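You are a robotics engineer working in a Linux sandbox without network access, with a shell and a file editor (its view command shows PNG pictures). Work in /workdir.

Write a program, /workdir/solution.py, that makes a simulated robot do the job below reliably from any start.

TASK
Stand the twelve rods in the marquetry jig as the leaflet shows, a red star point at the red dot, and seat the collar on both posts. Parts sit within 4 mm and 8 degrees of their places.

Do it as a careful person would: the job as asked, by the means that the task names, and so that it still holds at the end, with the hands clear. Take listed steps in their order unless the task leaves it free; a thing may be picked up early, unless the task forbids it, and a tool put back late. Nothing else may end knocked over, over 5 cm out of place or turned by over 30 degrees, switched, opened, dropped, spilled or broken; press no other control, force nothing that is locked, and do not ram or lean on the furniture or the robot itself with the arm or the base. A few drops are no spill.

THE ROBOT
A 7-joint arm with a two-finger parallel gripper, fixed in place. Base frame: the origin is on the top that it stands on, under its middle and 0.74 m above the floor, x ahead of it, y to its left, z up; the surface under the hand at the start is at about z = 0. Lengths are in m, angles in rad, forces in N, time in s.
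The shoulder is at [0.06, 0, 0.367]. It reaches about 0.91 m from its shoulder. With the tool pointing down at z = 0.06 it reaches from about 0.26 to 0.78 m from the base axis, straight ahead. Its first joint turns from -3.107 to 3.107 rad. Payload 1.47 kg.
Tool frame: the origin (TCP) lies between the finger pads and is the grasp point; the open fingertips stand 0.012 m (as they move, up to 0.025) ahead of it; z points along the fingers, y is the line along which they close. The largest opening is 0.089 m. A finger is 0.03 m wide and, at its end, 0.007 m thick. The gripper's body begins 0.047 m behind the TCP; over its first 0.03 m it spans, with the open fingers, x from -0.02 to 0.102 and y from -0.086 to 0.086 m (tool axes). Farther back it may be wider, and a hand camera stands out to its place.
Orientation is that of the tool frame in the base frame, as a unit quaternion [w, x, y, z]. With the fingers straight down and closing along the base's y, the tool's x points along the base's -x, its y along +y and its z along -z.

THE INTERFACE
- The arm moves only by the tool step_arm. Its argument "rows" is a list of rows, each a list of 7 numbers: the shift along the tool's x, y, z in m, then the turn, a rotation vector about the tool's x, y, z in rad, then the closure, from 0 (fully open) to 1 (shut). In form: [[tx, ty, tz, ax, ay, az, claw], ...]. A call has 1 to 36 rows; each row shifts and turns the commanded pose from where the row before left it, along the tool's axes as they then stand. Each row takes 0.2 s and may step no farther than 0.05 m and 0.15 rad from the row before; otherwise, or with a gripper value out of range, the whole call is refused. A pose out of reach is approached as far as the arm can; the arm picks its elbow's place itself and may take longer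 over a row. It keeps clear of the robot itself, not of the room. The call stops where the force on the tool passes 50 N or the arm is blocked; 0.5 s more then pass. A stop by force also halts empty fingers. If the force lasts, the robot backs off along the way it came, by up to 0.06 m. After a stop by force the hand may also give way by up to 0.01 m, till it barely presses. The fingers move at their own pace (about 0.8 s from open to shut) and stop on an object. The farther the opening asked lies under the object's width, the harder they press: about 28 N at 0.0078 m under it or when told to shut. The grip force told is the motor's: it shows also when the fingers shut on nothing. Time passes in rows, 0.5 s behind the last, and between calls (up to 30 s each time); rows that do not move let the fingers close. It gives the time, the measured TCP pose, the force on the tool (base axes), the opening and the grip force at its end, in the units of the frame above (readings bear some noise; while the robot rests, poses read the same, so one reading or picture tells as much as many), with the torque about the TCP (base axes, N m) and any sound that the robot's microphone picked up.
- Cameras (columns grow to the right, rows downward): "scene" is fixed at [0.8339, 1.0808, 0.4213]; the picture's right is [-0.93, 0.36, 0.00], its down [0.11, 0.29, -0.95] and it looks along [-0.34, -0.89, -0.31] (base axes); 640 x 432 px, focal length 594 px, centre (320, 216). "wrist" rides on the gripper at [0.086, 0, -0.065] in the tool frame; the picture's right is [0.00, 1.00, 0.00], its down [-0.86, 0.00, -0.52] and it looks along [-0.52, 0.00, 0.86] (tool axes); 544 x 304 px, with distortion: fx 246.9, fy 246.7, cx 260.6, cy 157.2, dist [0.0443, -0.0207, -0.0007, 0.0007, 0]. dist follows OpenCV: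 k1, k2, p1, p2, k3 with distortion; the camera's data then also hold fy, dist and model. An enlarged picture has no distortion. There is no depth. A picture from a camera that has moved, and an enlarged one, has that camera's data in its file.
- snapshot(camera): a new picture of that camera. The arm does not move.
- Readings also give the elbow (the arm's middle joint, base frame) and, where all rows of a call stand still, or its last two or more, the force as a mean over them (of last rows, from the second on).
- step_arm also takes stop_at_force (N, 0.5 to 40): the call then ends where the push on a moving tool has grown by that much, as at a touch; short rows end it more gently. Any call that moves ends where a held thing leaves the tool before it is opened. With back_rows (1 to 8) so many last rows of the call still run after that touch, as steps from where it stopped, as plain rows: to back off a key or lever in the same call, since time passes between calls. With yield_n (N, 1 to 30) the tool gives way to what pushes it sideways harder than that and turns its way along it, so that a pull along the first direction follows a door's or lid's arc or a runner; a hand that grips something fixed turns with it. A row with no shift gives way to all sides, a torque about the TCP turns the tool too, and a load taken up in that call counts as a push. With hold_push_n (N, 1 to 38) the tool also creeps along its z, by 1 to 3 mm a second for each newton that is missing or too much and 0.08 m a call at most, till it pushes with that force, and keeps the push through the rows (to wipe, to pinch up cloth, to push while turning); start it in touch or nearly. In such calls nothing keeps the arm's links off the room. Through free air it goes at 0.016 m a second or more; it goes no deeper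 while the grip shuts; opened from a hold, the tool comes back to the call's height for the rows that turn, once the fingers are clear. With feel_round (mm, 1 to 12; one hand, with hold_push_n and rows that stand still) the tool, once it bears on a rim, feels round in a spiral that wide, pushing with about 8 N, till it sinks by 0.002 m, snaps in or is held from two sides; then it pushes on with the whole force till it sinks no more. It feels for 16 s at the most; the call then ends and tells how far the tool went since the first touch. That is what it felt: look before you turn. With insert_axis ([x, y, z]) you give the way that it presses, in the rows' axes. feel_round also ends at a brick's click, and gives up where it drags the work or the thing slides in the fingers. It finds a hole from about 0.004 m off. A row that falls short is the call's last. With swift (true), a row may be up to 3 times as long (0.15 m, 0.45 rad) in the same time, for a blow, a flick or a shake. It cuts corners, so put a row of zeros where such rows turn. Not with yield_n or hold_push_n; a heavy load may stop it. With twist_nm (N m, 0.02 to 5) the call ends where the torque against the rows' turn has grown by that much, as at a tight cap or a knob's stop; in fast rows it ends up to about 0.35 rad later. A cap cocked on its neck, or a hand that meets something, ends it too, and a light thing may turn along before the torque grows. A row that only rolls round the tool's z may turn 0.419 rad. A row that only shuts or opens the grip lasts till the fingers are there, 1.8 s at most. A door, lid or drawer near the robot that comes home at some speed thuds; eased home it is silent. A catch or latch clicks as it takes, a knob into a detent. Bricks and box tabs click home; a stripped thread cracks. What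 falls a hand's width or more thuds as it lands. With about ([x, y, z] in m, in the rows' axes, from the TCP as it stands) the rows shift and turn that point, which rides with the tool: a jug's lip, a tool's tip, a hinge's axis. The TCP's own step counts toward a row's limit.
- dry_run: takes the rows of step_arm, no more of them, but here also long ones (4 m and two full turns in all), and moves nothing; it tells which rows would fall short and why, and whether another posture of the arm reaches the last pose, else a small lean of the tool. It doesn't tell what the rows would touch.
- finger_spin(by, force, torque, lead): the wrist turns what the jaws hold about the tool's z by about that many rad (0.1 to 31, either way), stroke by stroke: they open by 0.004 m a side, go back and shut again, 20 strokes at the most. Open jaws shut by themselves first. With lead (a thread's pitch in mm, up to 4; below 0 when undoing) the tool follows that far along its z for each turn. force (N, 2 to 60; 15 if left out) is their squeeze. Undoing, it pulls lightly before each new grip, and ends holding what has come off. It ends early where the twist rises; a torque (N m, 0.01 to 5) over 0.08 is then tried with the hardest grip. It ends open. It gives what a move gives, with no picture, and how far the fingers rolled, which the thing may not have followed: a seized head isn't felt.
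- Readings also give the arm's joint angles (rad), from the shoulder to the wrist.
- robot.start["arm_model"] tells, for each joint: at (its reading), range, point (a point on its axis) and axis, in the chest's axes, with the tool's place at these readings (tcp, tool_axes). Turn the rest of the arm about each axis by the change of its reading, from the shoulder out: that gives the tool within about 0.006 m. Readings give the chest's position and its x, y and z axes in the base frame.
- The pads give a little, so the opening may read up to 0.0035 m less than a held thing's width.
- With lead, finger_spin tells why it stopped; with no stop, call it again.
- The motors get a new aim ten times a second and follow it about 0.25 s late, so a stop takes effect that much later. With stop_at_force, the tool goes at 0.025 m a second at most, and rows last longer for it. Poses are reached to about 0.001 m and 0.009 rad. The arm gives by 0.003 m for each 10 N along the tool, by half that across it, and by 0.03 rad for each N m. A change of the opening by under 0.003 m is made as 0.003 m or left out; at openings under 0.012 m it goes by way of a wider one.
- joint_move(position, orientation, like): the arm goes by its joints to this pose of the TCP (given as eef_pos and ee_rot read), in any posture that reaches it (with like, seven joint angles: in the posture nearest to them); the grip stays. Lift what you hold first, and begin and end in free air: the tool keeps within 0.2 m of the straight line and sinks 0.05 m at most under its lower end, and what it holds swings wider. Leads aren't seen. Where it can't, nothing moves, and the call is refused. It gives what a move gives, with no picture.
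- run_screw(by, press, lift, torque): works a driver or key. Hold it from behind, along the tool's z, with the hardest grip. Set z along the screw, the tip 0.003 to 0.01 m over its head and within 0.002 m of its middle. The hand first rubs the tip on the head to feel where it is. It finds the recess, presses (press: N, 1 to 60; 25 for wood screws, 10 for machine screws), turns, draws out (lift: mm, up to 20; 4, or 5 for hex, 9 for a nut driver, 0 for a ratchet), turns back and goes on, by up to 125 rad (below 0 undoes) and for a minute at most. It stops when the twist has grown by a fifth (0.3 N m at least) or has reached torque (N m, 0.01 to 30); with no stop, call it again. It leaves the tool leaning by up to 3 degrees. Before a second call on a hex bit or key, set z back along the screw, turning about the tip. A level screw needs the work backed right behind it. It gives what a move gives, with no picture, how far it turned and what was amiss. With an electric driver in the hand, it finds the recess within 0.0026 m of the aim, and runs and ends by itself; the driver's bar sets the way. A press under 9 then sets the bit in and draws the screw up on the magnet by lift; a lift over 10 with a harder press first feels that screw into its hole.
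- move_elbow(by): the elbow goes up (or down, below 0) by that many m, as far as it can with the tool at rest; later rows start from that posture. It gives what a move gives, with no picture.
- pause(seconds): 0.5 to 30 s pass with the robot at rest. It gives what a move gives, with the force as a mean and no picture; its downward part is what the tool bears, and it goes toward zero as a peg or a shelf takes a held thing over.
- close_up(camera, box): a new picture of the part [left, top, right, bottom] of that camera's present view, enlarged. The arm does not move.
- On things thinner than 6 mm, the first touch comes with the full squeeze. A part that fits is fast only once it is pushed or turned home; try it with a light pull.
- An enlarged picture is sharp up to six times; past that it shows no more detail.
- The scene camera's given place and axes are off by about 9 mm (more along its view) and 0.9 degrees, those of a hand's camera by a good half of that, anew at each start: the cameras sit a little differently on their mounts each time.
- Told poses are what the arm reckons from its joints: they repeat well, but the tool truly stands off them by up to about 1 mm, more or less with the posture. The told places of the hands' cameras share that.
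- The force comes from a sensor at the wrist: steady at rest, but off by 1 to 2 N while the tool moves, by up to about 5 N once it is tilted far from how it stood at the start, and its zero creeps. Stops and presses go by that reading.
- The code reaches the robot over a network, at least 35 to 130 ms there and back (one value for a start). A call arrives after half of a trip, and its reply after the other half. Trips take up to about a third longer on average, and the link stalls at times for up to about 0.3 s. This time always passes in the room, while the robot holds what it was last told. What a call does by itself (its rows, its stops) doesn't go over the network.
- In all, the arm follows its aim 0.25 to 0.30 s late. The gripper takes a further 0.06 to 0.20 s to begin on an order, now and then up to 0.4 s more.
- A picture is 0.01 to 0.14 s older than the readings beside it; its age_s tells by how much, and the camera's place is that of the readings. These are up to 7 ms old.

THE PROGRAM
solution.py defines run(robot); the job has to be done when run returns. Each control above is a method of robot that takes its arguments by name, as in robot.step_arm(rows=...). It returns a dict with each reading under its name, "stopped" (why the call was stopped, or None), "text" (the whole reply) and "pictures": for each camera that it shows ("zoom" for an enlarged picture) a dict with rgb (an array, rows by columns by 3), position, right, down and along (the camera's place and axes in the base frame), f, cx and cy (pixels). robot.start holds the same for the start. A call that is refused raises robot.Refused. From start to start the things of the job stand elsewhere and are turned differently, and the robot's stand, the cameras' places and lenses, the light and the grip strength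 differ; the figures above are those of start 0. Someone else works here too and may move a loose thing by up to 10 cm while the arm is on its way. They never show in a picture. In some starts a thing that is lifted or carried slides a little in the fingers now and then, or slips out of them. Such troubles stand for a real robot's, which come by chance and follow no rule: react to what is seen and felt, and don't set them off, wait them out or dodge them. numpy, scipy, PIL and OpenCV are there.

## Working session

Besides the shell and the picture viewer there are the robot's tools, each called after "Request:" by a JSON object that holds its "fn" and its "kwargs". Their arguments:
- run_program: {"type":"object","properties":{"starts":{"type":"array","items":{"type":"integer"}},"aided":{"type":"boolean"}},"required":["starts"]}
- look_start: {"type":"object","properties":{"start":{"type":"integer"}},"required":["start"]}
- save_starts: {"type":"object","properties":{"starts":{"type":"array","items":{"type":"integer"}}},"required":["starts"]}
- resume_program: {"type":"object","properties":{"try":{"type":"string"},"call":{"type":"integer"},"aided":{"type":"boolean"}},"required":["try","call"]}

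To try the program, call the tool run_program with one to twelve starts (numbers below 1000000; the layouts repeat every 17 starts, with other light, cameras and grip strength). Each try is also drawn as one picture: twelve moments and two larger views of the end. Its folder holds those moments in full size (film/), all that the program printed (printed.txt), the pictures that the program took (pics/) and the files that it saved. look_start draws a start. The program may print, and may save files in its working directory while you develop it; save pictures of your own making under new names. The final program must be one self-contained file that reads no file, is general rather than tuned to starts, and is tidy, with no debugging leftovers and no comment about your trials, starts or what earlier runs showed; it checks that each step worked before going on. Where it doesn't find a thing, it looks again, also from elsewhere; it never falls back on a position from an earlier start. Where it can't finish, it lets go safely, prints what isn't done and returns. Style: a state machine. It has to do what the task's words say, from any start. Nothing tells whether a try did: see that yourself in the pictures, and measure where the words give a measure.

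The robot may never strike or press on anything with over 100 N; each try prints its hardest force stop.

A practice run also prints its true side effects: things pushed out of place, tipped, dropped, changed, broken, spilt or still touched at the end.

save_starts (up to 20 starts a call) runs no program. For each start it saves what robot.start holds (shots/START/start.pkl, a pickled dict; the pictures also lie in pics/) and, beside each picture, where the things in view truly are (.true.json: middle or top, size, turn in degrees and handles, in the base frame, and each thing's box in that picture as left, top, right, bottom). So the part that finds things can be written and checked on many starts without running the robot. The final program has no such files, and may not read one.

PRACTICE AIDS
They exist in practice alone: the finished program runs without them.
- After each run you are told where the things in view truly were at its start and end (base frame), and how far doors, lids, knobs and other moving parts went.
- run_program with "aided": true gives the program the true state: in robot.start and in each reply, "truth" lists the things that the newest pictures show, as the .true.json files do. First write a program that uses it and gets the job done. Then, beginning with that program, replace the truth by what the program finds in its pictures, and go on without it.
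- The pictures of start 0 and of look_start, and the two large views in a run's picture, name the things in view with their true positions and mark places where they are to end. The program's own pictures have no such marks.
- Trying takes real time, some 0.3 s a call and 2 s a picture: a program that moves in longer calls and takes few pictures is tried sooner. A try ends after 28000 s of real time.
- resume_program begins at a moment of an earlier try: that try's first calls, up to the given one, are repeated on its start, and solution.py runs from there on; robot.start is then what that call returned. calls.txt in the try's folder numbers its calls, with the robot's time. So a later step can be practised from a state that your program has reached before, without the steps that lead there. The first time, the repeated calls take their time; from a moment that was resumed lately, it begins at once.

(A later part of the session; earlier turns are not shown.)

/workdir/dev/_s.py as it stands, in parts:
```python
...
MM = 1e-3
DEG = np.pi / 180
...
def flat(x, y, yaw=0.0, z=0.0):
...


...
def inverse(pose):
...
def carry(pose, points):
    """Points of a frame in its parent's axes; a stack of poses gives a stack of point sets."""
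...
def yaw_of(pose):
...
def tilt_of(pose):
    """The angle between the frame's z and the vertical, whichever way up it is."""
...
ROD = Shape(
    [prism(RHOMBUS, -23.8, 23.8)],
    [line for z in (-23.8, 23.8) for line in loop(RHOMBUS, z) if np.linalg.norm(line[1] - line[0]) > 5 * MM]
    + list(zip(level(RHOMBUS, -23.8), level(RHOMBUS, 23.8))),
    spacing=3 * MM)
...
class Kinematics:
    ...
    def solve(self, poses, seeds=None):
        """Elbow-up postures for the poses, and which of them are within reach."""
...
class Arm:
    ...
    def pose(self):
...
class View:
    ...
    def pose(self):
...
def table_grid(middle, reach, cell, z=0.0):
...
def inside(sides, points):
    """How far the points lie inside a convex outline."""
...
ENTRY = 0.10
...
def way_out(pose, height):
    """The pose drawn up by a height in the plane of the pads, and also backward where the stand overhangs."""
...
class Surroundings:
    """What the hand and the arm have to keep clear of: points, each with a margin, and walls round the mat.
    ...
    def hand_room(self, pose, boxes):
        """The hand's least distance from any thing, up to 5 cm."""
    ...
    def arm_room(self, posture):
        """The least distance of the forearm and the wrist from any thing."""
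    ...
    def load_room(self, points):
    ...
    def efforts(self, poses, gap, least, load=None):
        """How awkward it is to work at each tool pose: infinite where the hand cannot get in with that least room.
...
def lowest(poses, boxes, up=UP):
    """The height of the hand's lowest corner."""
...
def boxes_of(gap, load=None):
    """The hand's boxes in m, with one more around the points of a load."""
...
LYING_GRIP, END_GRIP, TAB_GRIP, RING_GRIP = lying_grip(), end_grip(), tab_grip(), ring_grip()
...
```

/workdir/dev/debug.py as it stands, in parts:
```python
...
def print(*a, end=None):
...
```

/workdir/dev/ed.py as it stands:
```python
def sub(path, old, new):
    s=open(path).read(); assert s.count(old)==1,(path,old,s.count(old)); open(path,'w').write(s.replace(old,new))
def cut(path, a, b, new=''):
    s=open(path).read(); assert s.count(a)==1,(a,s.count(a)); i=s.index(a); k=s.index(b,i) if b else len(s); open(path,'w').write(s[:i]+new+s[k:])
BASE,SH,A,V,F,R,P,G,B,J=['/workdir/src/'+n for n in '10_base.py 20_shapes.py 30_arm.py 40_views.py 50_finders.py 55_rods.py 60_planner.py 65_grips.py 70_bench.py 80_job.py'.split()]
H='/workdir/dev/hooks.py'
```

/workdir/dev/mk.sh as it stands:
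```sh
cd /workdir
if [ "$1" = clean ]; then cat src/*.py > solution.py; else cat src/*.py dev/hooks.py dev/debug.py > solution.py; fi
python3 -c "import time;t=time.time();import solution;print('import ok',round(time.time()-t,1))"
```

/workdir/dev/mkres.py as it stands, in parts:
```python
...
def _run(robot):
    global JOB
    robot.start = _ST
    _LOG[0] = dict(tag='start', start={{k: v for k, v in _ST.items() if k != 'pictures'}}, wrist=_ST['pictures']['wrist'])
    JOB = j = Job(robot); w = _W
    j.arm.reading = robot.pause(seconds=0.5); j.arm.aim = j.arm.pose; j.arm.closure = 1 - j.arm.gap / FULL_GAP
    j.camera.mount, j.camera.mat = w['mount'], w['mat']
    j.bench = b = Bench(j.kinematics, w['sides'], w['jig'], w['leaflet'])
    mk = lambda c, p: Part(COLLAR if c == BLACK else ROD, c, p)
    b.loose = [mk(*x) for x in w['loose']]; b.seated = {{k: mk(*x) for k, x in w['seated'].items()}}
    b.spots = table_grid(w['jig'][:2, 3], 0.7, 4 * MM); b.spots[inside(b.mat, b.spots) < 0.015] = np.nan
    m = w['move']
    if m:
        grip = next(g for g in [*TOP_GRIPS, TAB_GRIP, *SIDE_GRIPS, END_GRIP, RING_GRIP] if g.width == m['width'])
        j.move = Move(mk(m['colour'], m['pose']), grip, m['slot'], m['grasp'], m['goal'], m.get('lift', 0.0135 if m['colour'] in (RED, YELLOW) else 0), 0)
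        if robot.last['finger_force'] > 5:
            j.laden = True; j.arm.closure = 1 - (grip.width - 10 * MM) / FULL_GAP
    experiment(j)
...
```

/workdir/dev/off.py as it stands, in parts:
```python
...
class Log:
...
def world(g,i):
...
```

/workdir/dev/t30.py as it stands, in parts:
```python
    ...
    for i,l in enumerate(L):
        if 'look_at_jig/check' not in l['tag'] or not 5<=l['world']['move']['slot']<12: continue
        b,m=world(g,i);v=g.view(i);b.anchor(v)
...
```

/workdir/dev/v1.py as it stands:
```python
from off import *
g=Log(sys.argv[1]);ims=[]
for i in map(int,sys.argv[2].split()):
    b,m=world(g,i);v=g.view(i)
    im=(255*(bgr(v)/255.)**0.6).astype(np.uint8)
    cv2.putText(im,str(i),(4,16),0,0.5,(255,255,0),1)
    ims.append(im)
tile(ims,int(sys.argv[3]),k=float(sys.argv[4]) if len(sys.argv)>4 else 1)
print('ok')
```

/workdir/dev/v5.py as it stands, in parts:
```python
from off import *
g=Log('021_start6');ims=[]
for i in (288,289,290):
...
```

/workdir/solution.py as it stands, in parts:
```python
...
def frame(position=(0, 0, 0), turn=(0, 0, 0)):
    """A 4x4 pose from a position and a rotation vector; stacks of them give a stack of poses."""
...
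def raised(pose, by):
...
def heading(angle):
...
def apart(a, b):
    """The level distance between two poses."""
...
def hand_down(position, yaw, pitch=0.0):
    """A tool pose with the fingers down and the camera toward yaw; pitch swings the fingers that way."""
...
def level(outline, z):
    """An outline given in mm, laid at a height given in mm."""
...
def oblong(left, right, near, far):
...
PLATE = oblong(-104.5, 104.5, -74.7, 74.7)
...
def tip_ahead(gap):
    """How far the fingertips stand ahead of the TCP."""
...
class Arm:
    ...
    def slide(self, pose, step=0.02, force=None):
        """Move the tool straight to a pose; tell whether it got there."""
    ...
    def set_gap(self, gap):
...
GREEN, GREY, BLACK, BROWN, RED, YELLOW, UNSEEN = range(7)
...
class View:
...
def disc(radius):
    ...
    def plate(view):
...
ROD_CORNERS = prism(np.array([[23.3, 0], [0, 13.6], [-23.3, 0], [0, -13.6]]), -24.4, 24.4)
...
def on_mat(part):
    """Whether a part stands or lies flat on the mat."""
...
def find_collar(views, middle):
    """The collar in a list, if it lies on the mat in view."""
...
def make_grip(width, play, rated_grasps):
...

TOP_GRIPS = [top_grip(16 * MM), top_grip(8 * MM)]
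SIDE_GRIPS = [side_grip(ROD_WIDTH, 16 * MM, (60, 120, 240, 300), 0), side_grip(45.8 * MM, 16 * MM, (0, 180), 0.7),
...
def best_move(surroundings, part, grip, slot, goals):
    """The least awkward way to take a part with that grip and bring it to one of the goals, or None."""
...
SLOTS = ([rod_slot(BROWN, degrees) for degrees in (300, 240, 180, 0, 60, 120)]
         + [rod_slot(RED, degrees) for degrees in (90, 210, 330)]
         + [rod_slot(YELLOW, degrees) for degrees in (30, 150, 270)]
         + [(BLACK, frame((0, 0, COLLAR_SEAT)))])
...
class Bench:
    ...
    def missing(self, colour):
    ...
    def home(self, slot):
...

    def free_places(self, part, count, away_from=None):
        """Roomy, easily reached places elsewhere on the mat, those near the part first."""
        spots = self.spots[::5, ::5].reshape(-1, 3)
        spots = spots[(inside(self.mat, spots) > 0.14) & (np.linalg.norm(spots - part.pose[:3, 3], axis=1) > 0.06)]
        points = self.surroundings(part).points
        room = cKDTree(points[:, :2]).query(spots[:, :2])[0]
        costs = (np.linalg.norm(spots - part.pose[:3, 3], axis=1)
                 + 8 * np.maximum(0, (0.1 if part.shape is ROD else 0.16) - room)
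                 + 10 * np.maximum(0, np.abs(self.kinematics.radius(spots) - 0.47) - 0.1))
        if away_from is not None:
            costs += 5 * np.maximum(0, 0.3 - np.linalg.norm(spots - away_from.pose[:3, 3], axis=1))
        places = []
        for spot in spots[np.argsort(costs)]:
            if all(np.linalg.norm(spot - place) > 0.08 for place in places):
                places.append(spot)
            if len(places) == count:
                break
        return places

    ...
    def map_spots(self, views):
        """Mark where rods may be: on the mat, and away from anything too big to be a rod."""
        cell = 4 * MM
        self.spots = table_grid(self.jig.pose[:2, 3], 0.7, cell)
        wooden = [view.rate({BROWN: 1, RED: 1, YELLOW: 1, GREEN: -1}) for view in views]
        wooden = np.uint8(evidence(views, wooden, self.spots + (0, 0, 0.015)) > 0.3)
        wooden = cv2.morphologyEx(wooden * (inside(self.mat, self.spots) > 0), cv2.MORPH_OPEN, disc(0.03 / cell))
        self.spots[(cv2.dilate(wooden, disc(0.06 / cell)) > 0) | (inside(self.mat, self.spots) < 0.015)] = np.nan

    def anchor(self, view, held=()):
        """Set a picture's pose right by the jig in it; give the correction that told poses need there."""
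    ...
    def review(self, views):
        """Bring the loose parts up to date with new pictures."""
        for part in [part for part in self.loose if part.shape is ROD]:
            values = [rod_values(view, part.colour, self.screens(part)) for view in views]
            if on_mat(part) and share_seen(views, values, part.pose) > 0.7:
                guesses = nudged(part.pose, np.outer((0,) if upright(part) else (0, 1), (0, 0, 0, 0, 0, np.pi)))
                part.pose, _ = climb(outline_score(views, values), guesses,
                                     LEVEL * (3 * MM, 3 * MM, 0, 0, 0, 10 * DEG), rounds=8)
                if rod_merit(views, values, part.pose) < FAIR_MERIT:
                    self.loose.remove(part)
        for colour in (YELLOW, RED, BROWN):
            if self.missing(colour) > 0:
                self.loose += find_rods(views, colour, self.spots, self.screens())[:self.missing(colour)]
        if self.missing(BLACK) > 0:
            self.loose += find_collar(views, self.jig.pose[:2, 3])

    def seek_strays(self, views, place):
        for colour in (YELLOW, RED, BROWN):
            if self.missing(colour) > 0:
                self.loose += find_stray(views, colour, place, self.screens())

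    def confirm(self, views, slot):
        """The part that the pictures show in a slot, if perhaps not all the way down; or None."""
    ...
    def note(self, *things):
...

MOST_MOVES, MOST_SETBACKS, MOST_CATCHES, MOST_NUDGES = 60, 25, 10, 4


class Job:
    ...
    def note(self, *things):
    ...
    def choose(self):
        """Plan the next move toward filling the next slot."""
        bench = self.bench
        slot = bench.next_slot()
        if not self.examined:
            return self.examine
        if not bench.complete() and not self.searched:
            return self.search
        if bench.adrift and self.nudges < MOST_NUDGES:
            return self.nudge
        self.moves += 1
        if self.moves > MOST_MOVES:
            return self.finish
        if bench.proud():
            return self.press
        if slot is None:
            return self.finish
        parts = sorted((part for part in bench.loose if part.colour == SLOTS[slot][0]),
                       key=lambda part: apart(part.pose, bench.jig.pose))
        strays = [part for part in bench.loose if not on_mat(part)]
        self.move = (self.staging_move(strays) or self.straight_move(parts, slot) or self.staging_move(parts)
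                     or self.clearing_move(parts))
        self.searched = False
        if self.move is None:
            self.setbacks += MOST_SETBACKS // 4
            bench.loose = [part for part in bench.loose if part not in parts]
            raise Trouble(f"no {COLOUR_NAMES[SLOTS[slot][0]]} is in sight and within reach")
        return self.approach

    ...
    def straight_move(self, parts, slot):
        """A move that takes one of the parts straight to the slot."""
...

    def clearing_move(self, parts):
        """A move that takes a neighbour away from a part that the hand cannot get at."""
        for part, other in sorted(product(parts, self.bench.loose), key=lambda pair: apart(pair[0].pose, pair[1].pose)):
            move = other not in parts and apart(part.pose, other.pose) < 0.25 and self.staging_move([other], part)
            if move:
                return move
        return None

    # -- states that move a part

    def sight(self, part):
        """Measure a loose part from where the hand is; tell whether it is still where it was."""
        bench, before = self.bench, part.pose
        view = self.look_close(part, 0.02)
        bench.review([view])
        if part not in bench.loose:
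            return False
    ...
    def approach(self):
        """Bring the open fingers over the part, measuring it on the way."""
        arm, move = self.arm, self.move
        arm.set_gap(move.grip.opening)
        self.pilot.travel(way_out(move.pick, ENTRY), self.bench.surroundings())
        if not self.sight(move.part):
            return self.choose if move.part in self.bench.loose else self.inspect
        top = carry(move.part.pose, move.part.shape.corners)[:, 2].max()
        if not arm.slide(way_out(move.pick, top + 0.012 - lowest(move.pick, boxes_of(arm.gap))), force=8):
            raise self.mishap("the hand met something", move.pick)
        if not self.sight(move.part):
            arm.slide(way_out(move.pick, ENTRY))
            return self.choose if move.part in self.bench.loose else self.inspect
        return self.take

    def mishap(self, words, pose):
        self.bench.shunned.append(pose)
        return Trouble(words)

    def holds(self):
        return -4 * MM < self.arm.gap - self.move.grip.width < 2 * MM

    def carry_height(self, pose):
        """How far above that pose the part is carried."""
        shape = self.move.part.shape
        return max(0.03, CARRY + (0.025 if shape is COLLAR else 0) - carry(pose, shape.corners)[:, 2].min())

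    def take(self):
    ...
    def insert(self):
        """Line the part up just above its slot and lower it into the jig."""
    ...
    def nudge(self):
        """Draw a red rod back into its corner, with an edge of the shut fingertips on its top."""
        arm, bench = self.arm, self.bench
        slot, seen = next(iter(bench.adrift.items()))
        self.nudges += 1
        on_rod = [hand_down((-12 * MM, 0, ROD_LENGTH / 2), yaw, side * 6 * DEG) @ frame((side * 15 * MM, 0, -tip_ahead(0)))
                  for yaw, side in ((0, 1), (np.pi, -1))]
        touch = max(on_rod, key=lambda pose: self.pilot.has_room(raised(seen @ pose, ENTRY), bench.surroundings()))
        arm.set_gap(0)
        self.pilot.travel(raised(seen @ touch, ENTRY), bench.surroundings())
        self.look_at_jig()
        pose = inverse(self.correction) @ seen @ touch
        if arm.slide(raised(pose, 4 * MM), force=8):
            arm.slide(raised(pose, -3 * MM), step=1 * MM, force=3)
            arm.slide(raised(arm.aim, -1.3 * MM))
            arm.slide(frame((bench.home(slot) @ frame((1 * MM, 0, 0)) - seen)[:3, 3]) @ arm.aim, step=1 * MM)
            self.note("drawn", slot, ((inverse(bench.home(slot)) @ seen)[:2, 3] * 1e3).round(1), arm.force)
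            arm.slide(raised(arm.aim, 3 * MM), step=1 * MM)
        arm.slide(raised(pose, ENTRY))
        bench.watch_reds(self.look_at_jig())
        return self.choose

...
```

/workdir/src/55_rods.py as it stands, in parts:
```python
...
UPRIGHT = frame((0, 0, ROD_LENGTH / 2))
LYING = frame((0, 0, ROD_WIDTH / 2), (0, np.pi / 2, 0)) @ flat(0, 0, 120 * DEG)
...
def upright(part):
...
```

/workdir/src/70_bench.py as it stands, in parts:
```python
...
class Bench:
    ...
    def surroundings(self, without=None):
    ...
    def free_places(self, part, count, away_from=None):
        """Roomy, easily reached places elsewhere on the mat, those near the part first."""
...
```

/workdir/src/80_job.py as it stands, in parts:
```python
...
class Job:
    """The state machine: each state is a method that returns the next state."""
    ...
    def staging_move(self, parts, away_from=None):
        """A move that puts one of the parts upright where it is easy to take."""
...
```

```bash
cd /workdir && awk '/^\[392\]/,/^\[408\] search/' runs/026_start2/trace.txt | cut -c1-200; awk '/^\[558\]/,/^\[591\]/' runs/026_start2/trace.txt | cut -c1-200;  awk '/^\[635\]/,/^\[664\]/' runs/026_start2/trace.txt | cut -c1-200; sed -n '392,402p;558,566p' runs/026_start2/calls.txt | cut -c1-200; python3 dev/v1.py 026_start2 "99 100 101 212 213 215 220 222 225" 3
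```

```text
[392] t=573 slot None brown rod at 0.430 -0.085 0.012 tilt 90 -> 0.430 -0.025 0.025 w 24/31 lean 36/70 effort 2.7
   [395|99] sight sup 0.92 | true-own -0.6 -0.6 0.2 yaw 0.1 tilt 90
   [397|100] sight sup 0.86 | true-own -0.7 -0.6 0.2 yaw -0.1 tilt 90
   [402] step_arm stopped: stopped in row 5: the held thing left the tool; the commande F [0.3, 0.3, 1.7]
Setback: the part slipped out.
[408] search: jig 0.4504 -0.2650 0.10 mount -0.9 1.2 2.1 missing [0, 0, 0, 0] seated 5 log 102
[558] t=820 slot None red rod at 0.610 -0.105 0.012 tilt 90 -> 0.610 -0.045 0.025 w 24/31 lean 36/70 effort 3.1
   [561|141] sight sup 0.94 | true-own -0.3 -0.0 0.2 yaw -0.6 tilt 90
   [563|142] sight sup 0.88 | true-own -0.6 -0.3 0.2 yaw -0.6 tilt 90
   [566] step_arm stopped: stopped in row 5: the held thing left the tool; the commande F [-0.1, 0.2, -1.1]
Setback: the part slipped out.
[572] search: jig 0.4504 -0.2650 0.10 mount -0.9 1.2 2.1 missing [0, 0, 0, 0] seated 7 log 144
[572] t=844 slot None red rod at 0.613 -0.370 0.012 tilt 90 -> 0.610 -0.045 0.025 w 24/31 lean 36/70 effort 2.9
   [576|145] sight sup 0.84 | true-own -0.1 -0.6 0.2 yaw -0.1 tilt 90
   [578|146] sight sup 0.87 | true-own 0.3 0.0 0.2 yaw 0.1 tilt 90
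   [588] step_arm stopped: stopped in row 7: the force on the tool changed by as much a F [0.2, 0.4, 0.1]
   [588|146] set down 4.7
[591] t=874 slot 7 red rod at 0.610 -0.045 0.025 tilt 0 -> 0.429 -0.277 0.037 w 24/40 lean 0/0 effort 3.9
[635] t=941 slot None red rod at 0.610 -0.105 0.012 tilt 90 -> 0.610 -0.045 0.025 w 24/31 lean 36/70 effort 3.1
   [638|156] sight sup 0.94 | true-own -0.9 -0.6 0.2 yaw -0.6 tilt 90
   [640|157] sight sup 0.88 | true-own -1.1 -0.7 0.2 yaw -0.6 tilt 90
   [643] step_arm stopped: stopped in row 5: the held thing left the tool; the commande F [-0.1, -0.1, -1.1]
Setback: the part slipped out.
[649] search: jig 0.4504 -0.2650 0.10 mount -0.9 1.2 2.1 missing [0, 0, 0, 0] seated 8 log 159
[649] t=965 slot None red rod at 0.631 -0.219 0.012 tilt 90 -> 0.590 -0.025 0.025 w 24/31 lean 36/70 effort 2.7
   [652|160] sight sup 0.88 | true-own -0.4 -0.5 0.2 yaw -0.7 tilt 90
   [654|161] sight sup 0.94 | true-own -0.3 -0.5 0.2 yaw -0.4 tilt 90
   [661|161] set down 0.7
[664] t=992 slot 8 red rod at 0.590 -0.025 0.025 tilt 0 -> 0.471 -0.277 0.037 w 24/40 lean 0/0 effort 3.9
392 572.6 s step_arm
393 574.4 s step_arm
394 576.5 s joint_move
395 576.6 s close_up
396 580.4 s step_arm
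397 580.4 s close_up
398 582.7 s step_arm
399 583.7 s step_arm
400 585.3 s step_arm
401 588.5 s joint_move
402 591.6 s step_arm
558 819.7 s step_arm
559 821.5 s step_arm
560 827.0 s joint_move
561 827.1 s close_up
562 830.9 s step_arm
563 830.9 s close_up
564 833.4 s step_arm
565 834.6 s step_arm
566 836.5 s step_arm
ok
```

View /workdir/dev/z.png

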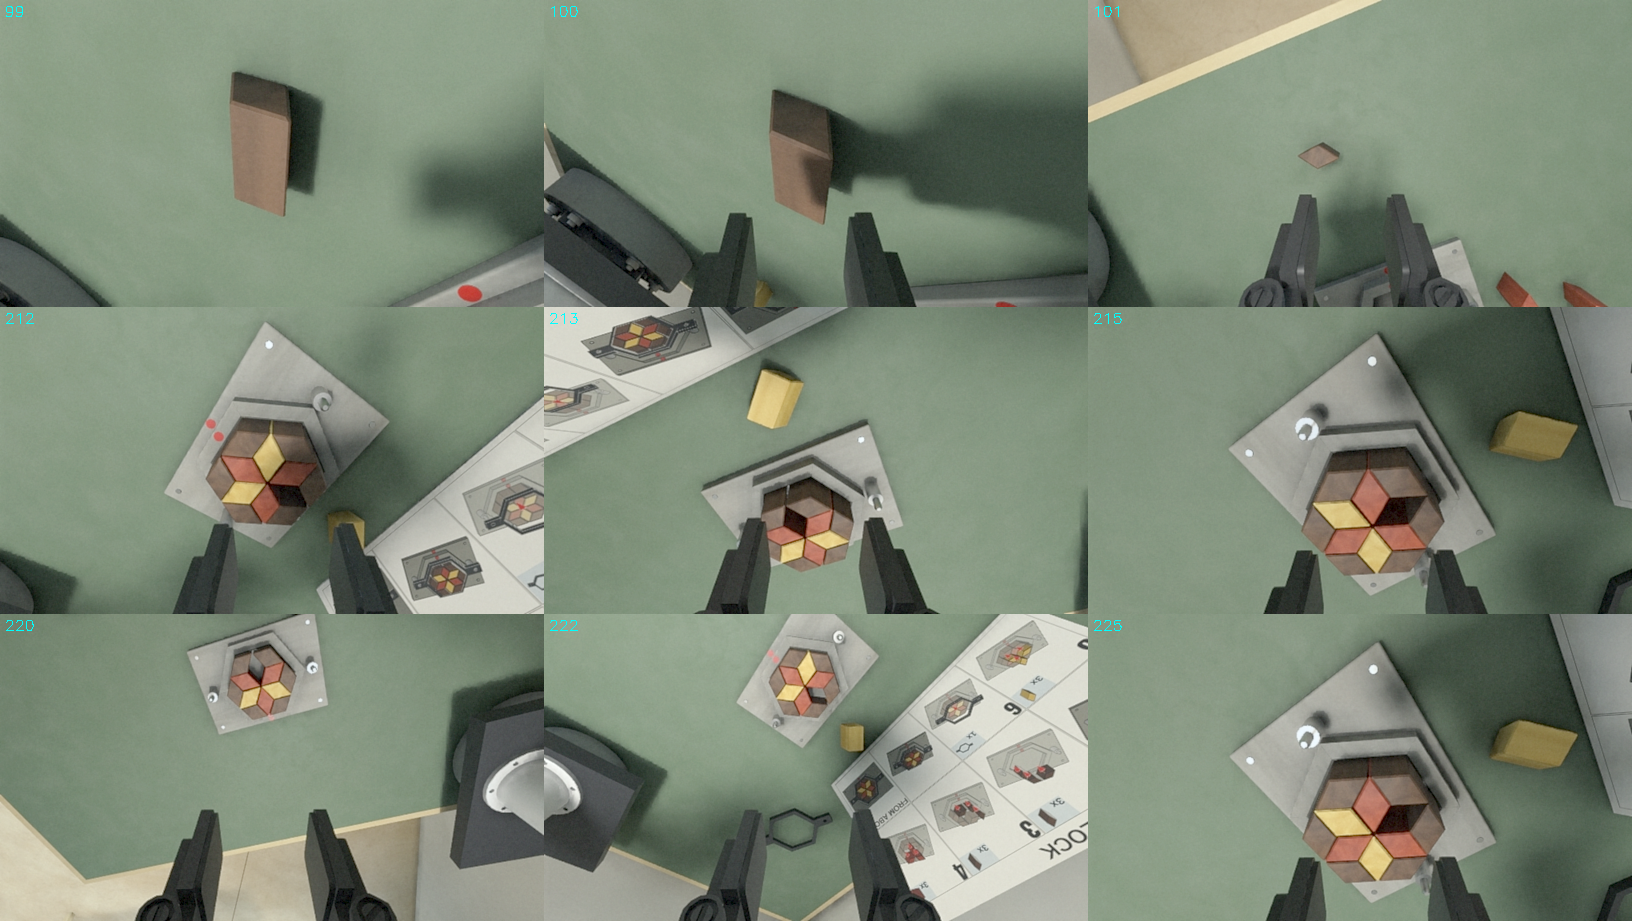

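```bash
cd /workdir/dev && cat > t32.py <<'E'
from off import *
g=Log('026_start2');b,m=world(g,216)
b.spots=table_grid(b.jig.pose[:2,3],0.7,4*MM);b.spots[inside(b.mat,b.spots)<0.015]=np.nan
j=Job.__new__(Job);j.bench=b
part=[p for p in b.loose if p.shape is ROD][0];print(part.pose,len(b.loose),b.leaflet.pose[:2,3],yaw_of(b.leaflet.pose)/DEG,b.mat)
S=b.surroundings(part)
picks=part.pose@END_GRIP.grasps;boxes=boxes_of(END_GRIP.opening)
e=S.efforts(picks,END_GRIP.opening,2*MM,carry(part.pose,ROD.skin))
q,ok=b.kinematics.solve(picks);q2,ok2=b.kinematics.solve(way_out(picks,ENTRY),q)
for k in range(len(picks)):
    if tilt_of(picks[k])<35*DEG and picks[k][2,2]<0 and k%3==2: print(k,round(tilt_of(picks[k])/DEG),e[k],ok[k],ok2[k],[round(1e3*S.hand_room(picks[k],boxes[i:i+1])) for i in range(7)],round(1e3*S.arm_room(q[k])),round(1e3*lowest(picks[k],boxes)))
t=time.time();print(j.staging_move([part]) is not None,time.time()-t, b.free_places(part,3))
E
python3 t32.py; cd ..; python3 dev/v1.py 026_start0 "59 60 61 62 63 68" 3
```

```text
[[ 0.62  -0.358 -0.699  0.424]
 [-0.605  0.349 -0.716 -0.4  ]
 [ 0.5    0.866  0.     0.012]
 [ 0.     0.     0.     1.   ]] 2 [ 0.521 -0.538] 180.0 [[ 1.     0.002 -1.08 ]
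 [-0.002  1.    -0.124]
 [-1.    -0.002 -0.17 ]
 [ 0.002 -1.    -0.715]]
44 30 inf False False [1, -3, -9, -10, -10, 11, -10] -8 0
47 15 inf False False [1, -2, -6, -10, -8, 23, 2] 25 3
50 0 inf False False [1, -1, 2, -4, 8, 18, 23] 53 6
53 15 inf False False [1, 2, 8, 5, 12, 10, 44] 76 3
56 30 inf False False [3, 5, 6, 0, 9, 0, 44] 94 0
116 30 inf True True [1, -3, -9, -10, -10, -10, 23] -8 0
119 15 inf True True [1, -2, -6, -10, -8, -10, 41] 25 3
122 0 inf True True [1, -1, 2, -4, 8, -10, 50] 53 6
125 15 inf True True [1, 2, 8, 5, 12, -4, 41] 76 3
128 30 inf True True [3, 5, 6, 0, 9, 17, 33] 94 0
False 0.1910231113433838 [array([ 0.25 , -0.325,  0.   ]), array([ 0.43 , -0.085,  0.   ]), array([ 0.51 , -0.085,  0.   ])]
ok
```

View /workdir/dev/z.png

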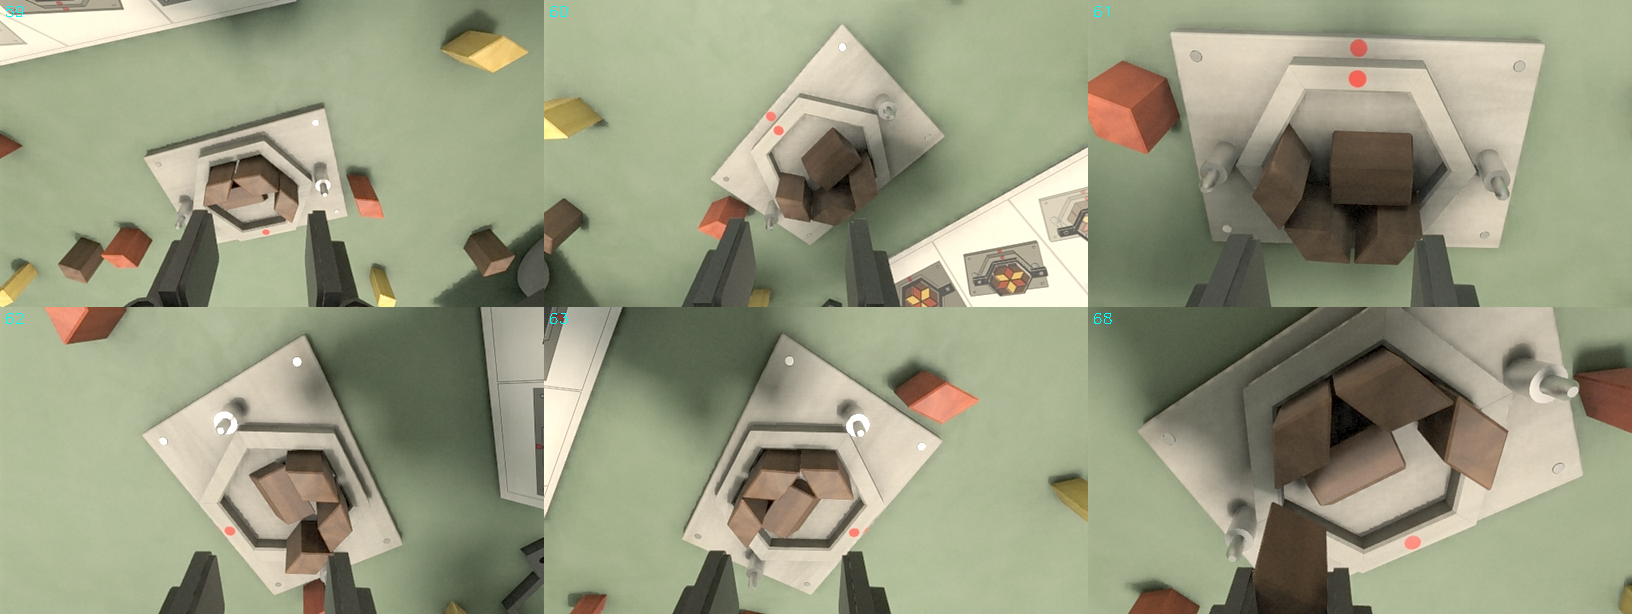

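```bash
cd /workdir/dev && cat > mc.py <<'E'
from off import *
import os
seed=int(sys.argv[1]);N=int(sys.argv[2]);rng=np.random.default_rng(seed)
W=[]
for run in ('026_start2','026_start0','024_start15','024_start13','024_start4','021_start6','021_start10'):
    g=Log(run);idx=[i for i,l in enumerate(g.L) if 'look_at_jig/check' in l['tag']][:11:2]
    for i in idx:
        b,m=world(g,i);b.spots=table_grid(b.jig.pose[:2,3],0.7,4*MM);b.spots[inside(b.mat,b.spots)<0.015]=np.nan;W.append((run,i,b))
    del g
bad=[];res={}
for n in range(N):
    run,i,b=W[rng.integers(len(W))];j=Job.__new__(Job);j.bench=b;j.kinematics=b.kinematics
    rods=[p for p in b.loose if p.shape is ROD];part=rods[rng.integers(len(rods))];keep=part.pose
    S=b.surroundings(part)
    while True:
        u=rng.uniform();xy=keep[:2,3]*(1-u)+b.jig.pose[:2,3]*u+rng.normal(size=2)*0.05
        pose=flat(*xy,rng.uniform(0,6.3))@(LYING if rng.uniform()<.7 else UPRIGHT)
        loc=carry(inverse(b.jig.pose),carry(pose,ROD.corners))
        if S.load_room(carry(pose,ROD.skin))>0.002 and inside(b.mat,pose[:3,3])>0.03 and not np.any((np.abs(loc[:,0])<.105)&(np.abs(loc[:,1])<.075)) and np.hypot(*xy)>0.15: break
    part.pose=pose;t=time.time()
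    mv=j.staging_move([part]);kind='direct' if mv else None
    if not mv:
        L=b.loose;b.loose=[part];mv=j.staging_move([part]);b.loose=L;kind='clear' if mv else 'none'
    if kind=='none':
        d=[S2.load_room(carry(pose,ROD.skin)) for S2 in (Surroundings(b.kinematics,[x]) for x in (b.jig,b.leaflet,b.stand))]
        print(run,i,xy,'up' if upright(part) else 'lying','r %.2f'%np.hypot(*xy),'jig/leaf/stand',np.array(d)*1e3,flush=True);bad.append((run,i,b.loose.index(part),pose))
    res[kind]=res.get(kind,0)+1;part.pose=keep
print(res);pickle.dump(bad,open(f'bad{seed}.pkl','wb'))
E
export OMP_NUM_THREADS=1 OPENBLAS_NUM_THREADS=1; (timeout 560 python3 mc.py 1 100 > mc1.txt 2>&1 &  sleep 3; timeout 555 python3 mc.py 2 100 > mc2.txt 2>&1; wait); cat mc1.txt mc2.txt
```

```text
024_start4 98 [0.254 0.07 ] lying r 0.26 jig/leaf/stand [ 47.923 278.225  93.913]
024_start15 113 [ 0.73  -0.294] lying r 0.79 jig/leaf/stand [104.963 325.647 584.691]
{'direct': 94, 'clear': 4, 'none': 2}
024_start13 66 [ 0.165 -0.104] lying r 0.19 jig/leaf/stand [ 98.79  300.462  40.333]
024_start15 57 [ 0.802 -0.268] lying r 0.85 jig/leaf/stand [167.204 328.697 644.45 ]
024_start13 94 [ 0.183 -0.087] lying r 0.20 jig/leaf/stand [ 91.251 323.317  42.347]
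{'direct': 90, 'clear': 7, 'none': 3}
```

```bash
cd /workdir && python3 - <<'E'
import sys;sys.path.insert(0,'dev')
from ed import *
sub(G,'''TOP_GRIPS = [''','''def touch_grip(rod):
    """The shut fingertips, at any slant, on the middle of the uppermost face of a rod."""
    corners = carry(rod.pose, ROD_CORNERS)
    spot = corners[np.argsort(corners[:, 2])[4:]].mean(0)
    tips, rated = level(oblong(-15, 15, -7, 7), tip_ahead(0) / MM), []
    for yaw, pitch, roll in product(np.arange(0, 360, 30) * DEG, np.arange(-60, 61, 20) * DEG, np.array([-25, 0, 25]) * DEG):
        pose = hand_down(spot, yaw, pitch) @ frame(turn=(roll, 0, 0))
        heights = carry(pose, tips)[:, 2]
        rated.append((inverse(rod.pose) @ pose @ frame(-tips[heights < heights.min() + 1 * MM].mean(0)), abs(roll)))
    return make_grip(0, 0, rated)


TOP_GRIPS = [''')
sub(J,'''        parts = sorted((part for part in bench.loose if part.colour == SLOTS[slot][0]),
                       key=lambda part: apart(part.pose, bench.jig.pose))
        strays = [part for part in bench.loose if not on_mat(part)]
        self.move = (self.staging_move(strays) or self.straight_move(parts, slot) or self.staging_move(parts)
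                     or self.clearing_move(parts))
''','''        strays = [part for part in bench.loose if not on_mat(part)]
        parts = strays or sorted((part for part in bench.loose if part.colour == SLOTS[slot][0]),
                                 key=lambda part: apart(part.pose, bench.jig.pose))
        self.move = (not strays and self.straight_move(parts, slot) or self.staging_move(parts)
                     or self.dragging_move(parts) or self.clearing_move(parts))
''')
cut(J,"    def clearing_move(","    # -- states that move a part",'''    def dragging_move(self, parts):
        """A move that draws one of the lying rods some way toward a roomy place."""
        for rod in (part for part in parts if part.shape is ROD and not upright(part)):
            surroundings, skin = self.bench.surroundings(rod), carry(rod.pose, ROD.skin)
            least, place = min(3 * MM, surroundings.load_room(skin) - 1 * MM), self.bench.free_places(rod, 1)[0]
            ways = sorted((DRAG * heading(angle) for angle in np.arange(0, 360, 20) * DEG),
                          key=lambda way: way @ (rod.pose[:3, 3] - place))
            for way in ways[:10]:
                if all(surroundings.load_room(skin + share * way) > least for share in np.arange(1, 7) / 6):
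                    move = best_move(surroundings, rod, touch_grip(rod), None, frame(way)[None] @ rod.pose)
                    if move:
                        return move
        return None

    def clearing_move(self, parts):
        """A move that takes a neighbour away from a part that the hand cannot get at."""
        bench = self.bench
        others = bench.loose + ([] if all(map(on_mat, parts)) else list(bench.seated.values()))
        for part, other in sorted(product(parts, others), key=lambda pair: apart(pair[0].pose, pair[1].pose)):
            move = other not in parts and apart(part.pose, other.pose) < 0.25 and self.staging_move([other], part)
            if move:
                bench.unseat(other)
                return move
        return None

''')
sub(J,'''            return self.choose if move.part in self.bench.loose else self.inspect
        return self.take
''','''            return self.choose if move.part in self.bench.loose else self.inspect
        return self.take if move.grip.width else self.drag

    def touch(self, pose):
        """Set the fingertips on what lies at about that pose, and bear on it lightly."""
        arm = self.arm
        if not arm.slide(raised(pose, 4 * MM), step=5 * MM, force=5) or arm.slide(raised(pose, -4 * MM), 1 * MM, 3):
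            raise self.mishap("the fingertips did not land on the rod", pose)
        arm.slide(raised(arm.aim, -1.3 * MM))

    def drag(self):
        """Draw a lying rod along under the shut fingertips."""
        arm, move = self.arm, self.move
        self.touch(move.pick)
        way = (move.release - move.pick)[:3, 3]
        arm.slide(frame(way / np.linalg.norm(way) * DRAG) @ arm.aim, step=5 * MM, force=10)
        self.note("dragged", arm.force)
        arm.slide(way_out(arm.aim, ENTRY))
        self.bench.loose.remove(move.part)
        return self.search
''')
sub(J,'''        if arm.slide(raised(pose, 4 * MM), force=8):
            arm.slide(raised(pose, -3 * MM), step=1 * MM, force=3)
            arm.slide(raised(arm.aim, -1.3 * MM))
            arm.slide(frame((bench.home(slot) @ frame((1 * MM, 0, 0)) - seen)[:3, 3]) @ arm.aim, step=1 * MM)
            self.note("drawn", slot, ((inverse(bench.home(slot)) @ seen)[:2, 3] * 1e3).round(1), arm.force)
            arm.slide(raised(arm.aim, 3 * MM), step=1 * MM)
''','''        self.touch(pose)
        arm.slide(frame((bench.home(slot) @ frame((1 * MM, 0, 0)) - seen)[:3, 3]) @ arm.aim, step=1 * MM)
        self.note("drawn", slot, ((inverse(bench.home(slot)) @ seen)[:2, 3] * 1e3).round(1), arm.force)
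        arm.slide(raised(arm.aim, 3 * MM), step=1 * MM)
''')
sub(J,"MOST_NUDGES = 60, 25, 10, 4","MOST_NUDGES = 60, 25, 10, 4\nDRAG = 0.06")
sub(B,'''    def free_places(''','''    def unseat(self, part):
        """Count a part among the loose ones, if it was in the jig."""
        for slot in [slot for slot, seated in self.seated.items() if seated is part]:
            self.loose.append(self.seated.pop(slot))

    def beside_jig(self, points):
        """How far points lie outside the jig's plate."""
        return np.max(np.abs(carry(inverse(self.jig.pose), points)[..., :2]) - PLATE.max(0) * MM, axis=-1)

    def free_places(''')
sub(B,'''        self.spots[(cv2.dilate(wooden, disc(0.06 / cell)) > 0) | (inside(self.mat, self.spots) < 0.015)] = np.nan
''','''        self.spots[(cv2.dilate(wooden, disc(0.06 / cell)) > 0) | (inside(self.mat, self.spots) < 0.015)
                   | (self.beside_jig(self.spots) < 5 * MM)] = np.nan
''')
sub(B,'''        if self.missing(BLACK) > 0:
            self.loose += find_collar(views, self.jig.pose[:2, 3])
''','''        if self.missing(BLACK) > 0:
            self.loose += find_collar(views, self.jig.pose[:2, 3])
        self.loose = [part for part in self.loose if not self.cuts_jig(part)]

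    def cuts_jig(self, part):
        """Whether a part is thought to be on the mat where the jig's plate is."""
        corners = carry(part.pose, part.shape.corners)
        return on_mat(part) and self.beside_jig(corners[corners[:, 2] < 10 * MM]).min() < -4 * MM
''')
E
sed -i "s/b.spots\[inside(b.mat, b.spots) < 0.015\] = np.nan/b.spots[(inside(b.mat, b.spots) < 0.015) | (b.beside_jig(b.spots) < 0.005)] = np.nan/" dev/mkres.py
cat > dev/x3.py <<'E'
def experiment(j):
    state = j.__getattribute__(START)
    j.arm.set_gap(0.04); j.examined = START != 'examine'
    while state is not None and not STOP(j):
        try:
            state = state()
        except (Trouble, j.arm.robot.Refused) as trouble:
            print(f"Setback: {trouble}."); j.setbacks += 1
            state = j.recover if j.setbacks < 6 else None
E
cat > dev/res.sh <<'E'
# sh dev/res.sh RUN LOGIDX START 'stop expression'
cd /workdir; sh dev/mk.sh >/dev/null; python3 dev/mkres.py $1 $2 dev/x3.py; echo "START = '$3'
STOP = lambda j: $4" >> solution.py
E
cat > dev/tr.sh <<'E'
grep "t=\|Setback\|search\|inspect\|reroute\|examine\|DROP\|drawn\|dragged\|press\|Done\|Not done\|Error\|stopped" /workdir/runs/$1/trace.txt | grep -v "changed by as much" | sed 's/jig [-0-9. ]*mount [-0-9. ]*//' | cut -c1-${2:-170}
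E
sh dev/res.sh 026_start2 216 choose "len(j.bench.seated) == 13 and j.examined or SPY.n > 200"
```

```text
resume at call 913 913:look_at/look_from_three_sides/examine
```

Request:
{"fn": "resume_program", "kwargs": {"try": "026_start2", "call": 913, "aided": true}}

```text
start 2: the program ran to its end; ended at 1504 s after 110 calls; force stops 0; side effects: none; picture: runs/027_start2/film.png
truly, at the start (base frame, m): red marquetry rod middle [0.594, -0.286, 0.025], turned 75.0 degrees; yellow marquetry rod middle [0.177, -0.172, 0.025], turned -162.0 degrees; red marquetry rod middle [0.679, -0.33, 0.025], turned -70.0 degrees; yellow marquetry rod middle [0.881, -0.172, 0.025], turned 136.0 degrees; red marquetry rod middle [0.254, -0.296, 0.025], turned -74.0 degrees; yellow marquetry rod middle [0.093, -0.225, 0.025], turned 151.0 degrees; brown marquetry rod middle [0.672, -0.249, 0.025], turned -24.0 degrees; brown marquetry rod middle [0.474, -0.394, 0.025], turned 12.0 degrees; brown marquetry rod middle [0.756, -0.345, 0.025], turned -11.0 degrees; brown marquetry rod middle [0.314, -0.108, 0.025], turned -43.0 degrees; brown marquetry rod middle [0.222, -0.103, 0.025], turned -144.0 degrees; brown marquetry rod middle [0.184, -0.322, 0.025], turned -172.0 degrees; clamping collar middle [0.152, -0.457, 0.007], turned 153.0 degrees; leaflet middle [0.519, -0.542, 0.133], turned 180.0 degrees
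truly, at the end (base frame, m): red marquetry rod middle [0.45, -0.241, 0.037], turned 89.0 degrees; yellow marquetry rod middle [0.472, -0.252, 0.037], turned -150.0 degrees; red marquetry rod middle [0.428, -0.277, 0.037], turned 31.0 degrees; yellow marquetry rod middle [0.449, -0.29, 0.037], turned -91.0 degrees; red marquetry rod middle [0.472, -0.278, 0.037], turned -30.0 degrees; yellow marquetry rod middle [0.428, -0.252, 0.037], turned 150.0 degrees; brown marquetry rod middle [0.408, -0.265, 0.037], turned -90.0 degrees; brown marquetry rod middle [0.471, -0.302, 0.037], turned 30.0 degrees; brown marquetry rod middle [0.429, -0.229, 0.037], turned -150.0 degrees; brown marquetry rod middle [0.429, -0.302, 0.037], turned -31.0 degrees; brown marquetry rod middle [0.471, -0.228, 0.037], turned -30.0 degrees; brown marquetry rod middle [0.492, -0.265, 0.037], turned -90.0 degrees; clamping collar middle [0.451, -0.266, 0.045], turned 0.0 degrees; leaflet middle [0.519, -0.542, 0.133], turned 180.0 degrees

{'] t=': 4, 'caught': 1, 'search:': 1, 'inspect:': 0, 'examine:': 1, 'press:': 0, 'reroute:': 0, 'drawn': 0} real 117 s, cpu 6 s
```

```bash
cd /workdir && sh dev/tr.sh 027_start2; ls runs | tail -4; grep -n "def dragging_move\|def drag\|def touch\|def nudge" src/80_job.py
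```

```text
[2] t=1361 slot None yellow rod at 0.424 -0.400 0.012 tilt 90 -> 0.367 -0.379 0.012 w 0/0 lean 0/0 effort -0.0
   [11|2] dragged [ 2.3 -0.6  1.6]
[16] search: missing [0, 0, 0, 0] seated 11 log 4
[16] t=1384 slot None yellow rod at 0.385 -0.389 0.012 tilt 90 -> 0.430 -0.085 0.025 w 24/31 lean 33/75 effort 6.6
[34] t=1414 slot 11 yellow rod at 0.430 -0.085 0.025 tilt 0 -> 0.450 -0.289 0.037 w 24/40 lean 0/0 effort 3.9
[72] examine: missing [0, 0, 0, 0] seated 12 log 16
[72] t=1461 slot 12 collar at 0.155 -0.455 0.000 tilt 0 -> 0.450 -0.265 0.038 w 24/38 lean 0/0 effort 0.5
025_start4
026_start0
026_start2
027_start2
224:    def dragging_move(self, parts):
283:    def touch(self, pose):
290:    def drag(self):
462:    def nudge(self):
```

```bash
cd /workdir && sed -i "s/j.examined = START != 'examine'/j.examined = START not in ('examine', 'search')/" dev/x3.py && sh dev/res.sh 026_start0 59 search "len(j.bench.seated) == 5 or SPY.n > 260"
```

```text
resume at call 209 209:look_at/search/g
```

Request:
{"fn": "resume_program", "kwargs": {"try": "026_start0", "call": 209, "aided": true}}

```text
start 0: the program ran to its end; ended at 666 s after 273 calls; force stops 0; side effects: yosegi brown3 is still touched; picture: runs/028_start0/film.png
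truly, at the start (base frame, m): red marquetry rod middle [0.611, 0.288, 0.025], turned 178.0 degrees; yellow marquetry rod middle [0.261, 0.191, 0.025], turned 151.0 degrees; red marquetry rod middle [0.781, 0.219, 0.025], turned -160.0 degrees; yellow marquetry rod middle [0.741, 0.449, 0.025], turned -90.0 degrees; red marquetry rod middle [0.39, 0.067, 0.025], turned -8.0 degrees; yellow marquetry rod middle [0.399, -0.107, 0.025], turned -146.0 degrees; brown marquetry rod middle [0.511, 0.347, 0.025], turned -91.0 degrees; brown marquetry rod middle [0.68, 0.171, 0.025], turned 169.0 degrees; brown marquetry rod middle [0.66, 0.343, 0.025], turned -31.0 degrees; brown marquetry rod middle [0.411, 0.211, 0.025], turned -150.0 degrees; brown marquetry rod middle [0.189, 0.062, 0.025], turned -92.0 degrees; brown marquetry rod middle [0.385, -0.037, 0.025], turned -150.0 degrees; clamping collar middle [0.461, -0.212, 0.007], turned -124.0 degrees
truly, at the end (base frame, m): red marquetry rod middle [0.611, 0.288, 0.025], turned 178.0 degrees; yellow marquetry rod middle [0.261, 0.191, 0.025], turned 151.0 degrees; red marquetry rod middle [0.781, 0.219, 0.025], turned -160.0 degrees; yellow marquetry rod middle [0.741, 0.449, 0.025], turned -90.0 degrees; red marquetry rod middle [0.39, 0.067, 0.025], turned -8.0 degrees; yellow marquetry rod middle [0.399, -0.107, 0.025], turned -146.0 degrees; brown marquetry rod middle [0.49, 0.154, 0.024], turned -46.0 degrees; brown marquetry rod middle [0.517, 0.092, 0.037], turned -169.0 degrees; brown marquetry rod middle [0.51, 0.088, 0.109], turned 15.0 degrees; brown marquetry rod middle [0.545, 0.12, 0.037], turned 74.0 degrees; brown marquetry rod middle [0.189, 0.062, 0.025], turned -92.0 degrees; brown marquetry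 rod middle [0.475, 0.101, 0.037], turned -46.0 degrees; clamping collar middle [0.461, -0.212, 0.007], turned -124.0 degrees; leaflet middle [0.78, -0.003, 0.133], turned -141.0 degrees
Setback: the fingertips did not land on the rod.
Setback: the part does not go in.
{'] t=': 4, 'caught': 10, 'search:': 4, 'inspect:': 0, 'examine:': 4, 'press:': 0, 'reroute:': 0, 'drawn': 0} real 308 s, cpu 63 s
```

```bash
cd /workdir && sh dev/tr.sh 028_start0 220
```

```text
[47] search: missing [1, 0, 0, 0] seated 3 log 22
[53] examine: missing [0, 0, 0, 0] seated 3 log 25 STRAY 0.513 0.136 0.024 tilt 90 | true-own -0.3 -0.2 0.0 yaw 0.7 tilt 90
[53] t=342 slot None brown rod at 0.513 0.136 0.024 tilt 90 -> 0.467 0.175 0.024 w 0/0 lean 20/20 effort 1.7
   [62|27] dragged [-0.4 -0.2  0. ]
[108] search: missing [1, 0, 0, 0] seated 3 log 49
[114] examine: missing [1, 0, 0, 0] seated 2 log 52 STRAY 0.492 0.154 0.029 tilt 89 | true-own 0.9 -1.3 -5.4 yaw -0.6 tilt 90
[114] t=433 slot None brown rod at 0.492 0.154 0.029 tilt 89 -> 0.446 0.193 0.029 w 0/0 lean 0/0 effort 0.4
   [123|54] dragged [-0.2 -0.3 -0.3]
[169] search: missing [2, 0, 0, 0] seated 2 log 76
[175] examine: missing [1, 0, 0, 0] seated 2 log 79 STRAY 0.489 0.155 0.027 tilt 89 | true-own 0.7 -0.6 -3.4 yaw -0.2 tilt 90
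[175] t=530 slot None brown rod at 0.489 0.155 0.027 tilt 89 -> 0.443 0.193 0.027 w 0/0 lean 0/0 effort 0.5
Setback: the fingertips did not land on the rod.
[229] search: missing [1, 0, 0, 0] seated 2 log 103 STRAY 0.490 0.157 0.030 tilt 90 | true-own 0.5 -3.2 -6.3 yaw 0.5 tilt 90
[235] examine: missing [2, 0, 0, 0] seated 2 log 106
[235] t=618 slot 1 brown rod at 0.660 0.343 0.025 tilt 0 -> 0.516 0.090 0.037 w 24/40 lean 0/0 effort 1.9
Setback: the part does not go in.
```

```bash
cd /workdir && grep "confirm" runs/028_start0/trace.txt | cut -c1-150 | head -24; python3 dev/v1.py 028_start0 "50 51 52 104 105 106" 3
```

```text
   [53|25] confirm 1 sup 0.70 share 1.00 off -0.2 2.4 0.3 yaw -4.2 | true-own 0.5 0.2 -0.3 yaw 0.2 tilt 0
   [53|25] confirm 2 sup 0.84 share 1.00 off -0.5 0.2 0.2 yaw -0.6 | true-own -0.3 0.1 -0.2 yaw -0.4 tilt 0
   [53|25] confirm 3 sup 0.26 share 0.00 off 0.5 0.1 6.4 yaw -1.1 | true-own -22.5 -24.9 -19.4 yaw 1.1 tilt 90
   [53|25] confirm 4 sup 0.25 share 0.00 off 0.2 -0.0 0.0 yaw 1.4 | true-own 18.3 -35.5 -13.0 yaw -61.4 tilt 90
   [53|25] confirm 5 sup 0.27 share 0.00 off -1.3 -0.8 -0.4 yaw 2.5 | true-own 10.5 -39.2 0.4 yaw 56.5 tilt 0
   [114|52] confirm 1 sup 0.39 share 1.00 off 0.6 0.7 0.4 yaw -4.2 | true-own -1.2 0.8 -0.4 yaw 0.2 tilt 0
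   [114|52] confirm 2 sup 0.78 share 1.00 off -0.5 0.2 0.3 yaw -0.5 | true-own -0.3 0.1 -0.3 yaw -0.5 tilt 0
   [114|52] confirm 1 sup 0.39 share 1.00 off 0.6 0.7 0.4 yaw -4.2 | true-own -1.2 0.8 -0.4 yaw 0.2 tilt 0
   [114|52] confirm 3 sup 0.26 share 0.03 off 0.1 -0.4 5.1 yaw -0.4 | true-own 9.5 -40.3 -5.1 yaw -60.6 tilt 0
   [114|52] confirm 4 sup 0.29 share 0.00 off 0.3 0.5 -0.3 yaw 1.2 | true-own -1.4 -19.0 -12.7 yaw -62.2 tilt 90
   [114|52] confirm 5 sup 0.30 share 0.37 off -0.7 0.1 0.5 yaw 0.6 | true-own 28.7 11.8 -13.5 yaw 58.4 tilt 90
   [175|79] confirm 0 sup 0.48 share 1.00 off -0.7 0.4 2.9 yaw 1.3 | true-own -0.2 0.3 -2.9 yaw -2.3 tilt 0
   [175|79] confirm 2 sup 0.69 share 1.00 off -0.4 0.3 0.4 yaw -0.6 | true-own -0.2 -0.0 -0.4 yaw -0.4 tilt 0
   [175|79] confirm 1 sup 0.40 share 1.00 off 0.6 0.4 0.5 yaw -3.6 | true-own -1.5 1.1 -0.5 yaw -0.4 tilt 0
   [175|79] confirm 3 sup 0.36 share 0.03 off -0.1 0.3 5.7 yaw -1.2 | true-own 10.1 -40.7 -5.7 yaw -59.7 tilt 0
   [175|79] confirm 4 sup 0.29 share 0.00 off 1.0 -0.8 0.9 yaw -0.5 | true-own -5.8 -17.6 -13.9 yaw -60.5 tilt 90
   [175|79] confirm 5 sup 0.35 share 0.41 off -0.8 -0.2 0.0 yaw 2.0 | true-own 25.6 13.0 -13.0 yaw 57.0 tilt 90
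   [235|106] confirm 0 sup 0.44 share 1.00 off -0.7 0.4 2.9 yaw 1.6 | true-own -0.3 0.3 -2.9 yaw -2.6 tilt 0
   [235|106] confirm 2 sup 0.72 share 1.00 off -0.5 0.3 0.2 yaw -0.6 | true-own -0.2 0.1 -0.2 yaw -0.4 tilt 0
   [235|106] confirm 1 sup 0.35 share 1.00 off 0.6 0.2 0.5 yaw -2.7 | true-own -1.6 1.2 -0.5 yaw -1.3 tilt 0
   [235|106] confirm 3 sup 0.31 share 0.02 off -0.1 0.5 5.6 yaw -0.9 | true-own 10.2 -40.8 -5.6 yaw -60.1 tilt 0
   [235|106] confirm 4 sup 0.28 share 0.00 off 0.6 -0.7 0.6 yaw -0.2 | true-own -5.5 -17.3 -13.6 yaw -60.8 tilt 90
   [235|106] confirm 5 sup 0.36 share 0.41 off -1.2 -0.8 0.3 yaw 1.8 | true-own 25.4 13.8 -13.3 yaw 57.2 tilt 90
ok
```

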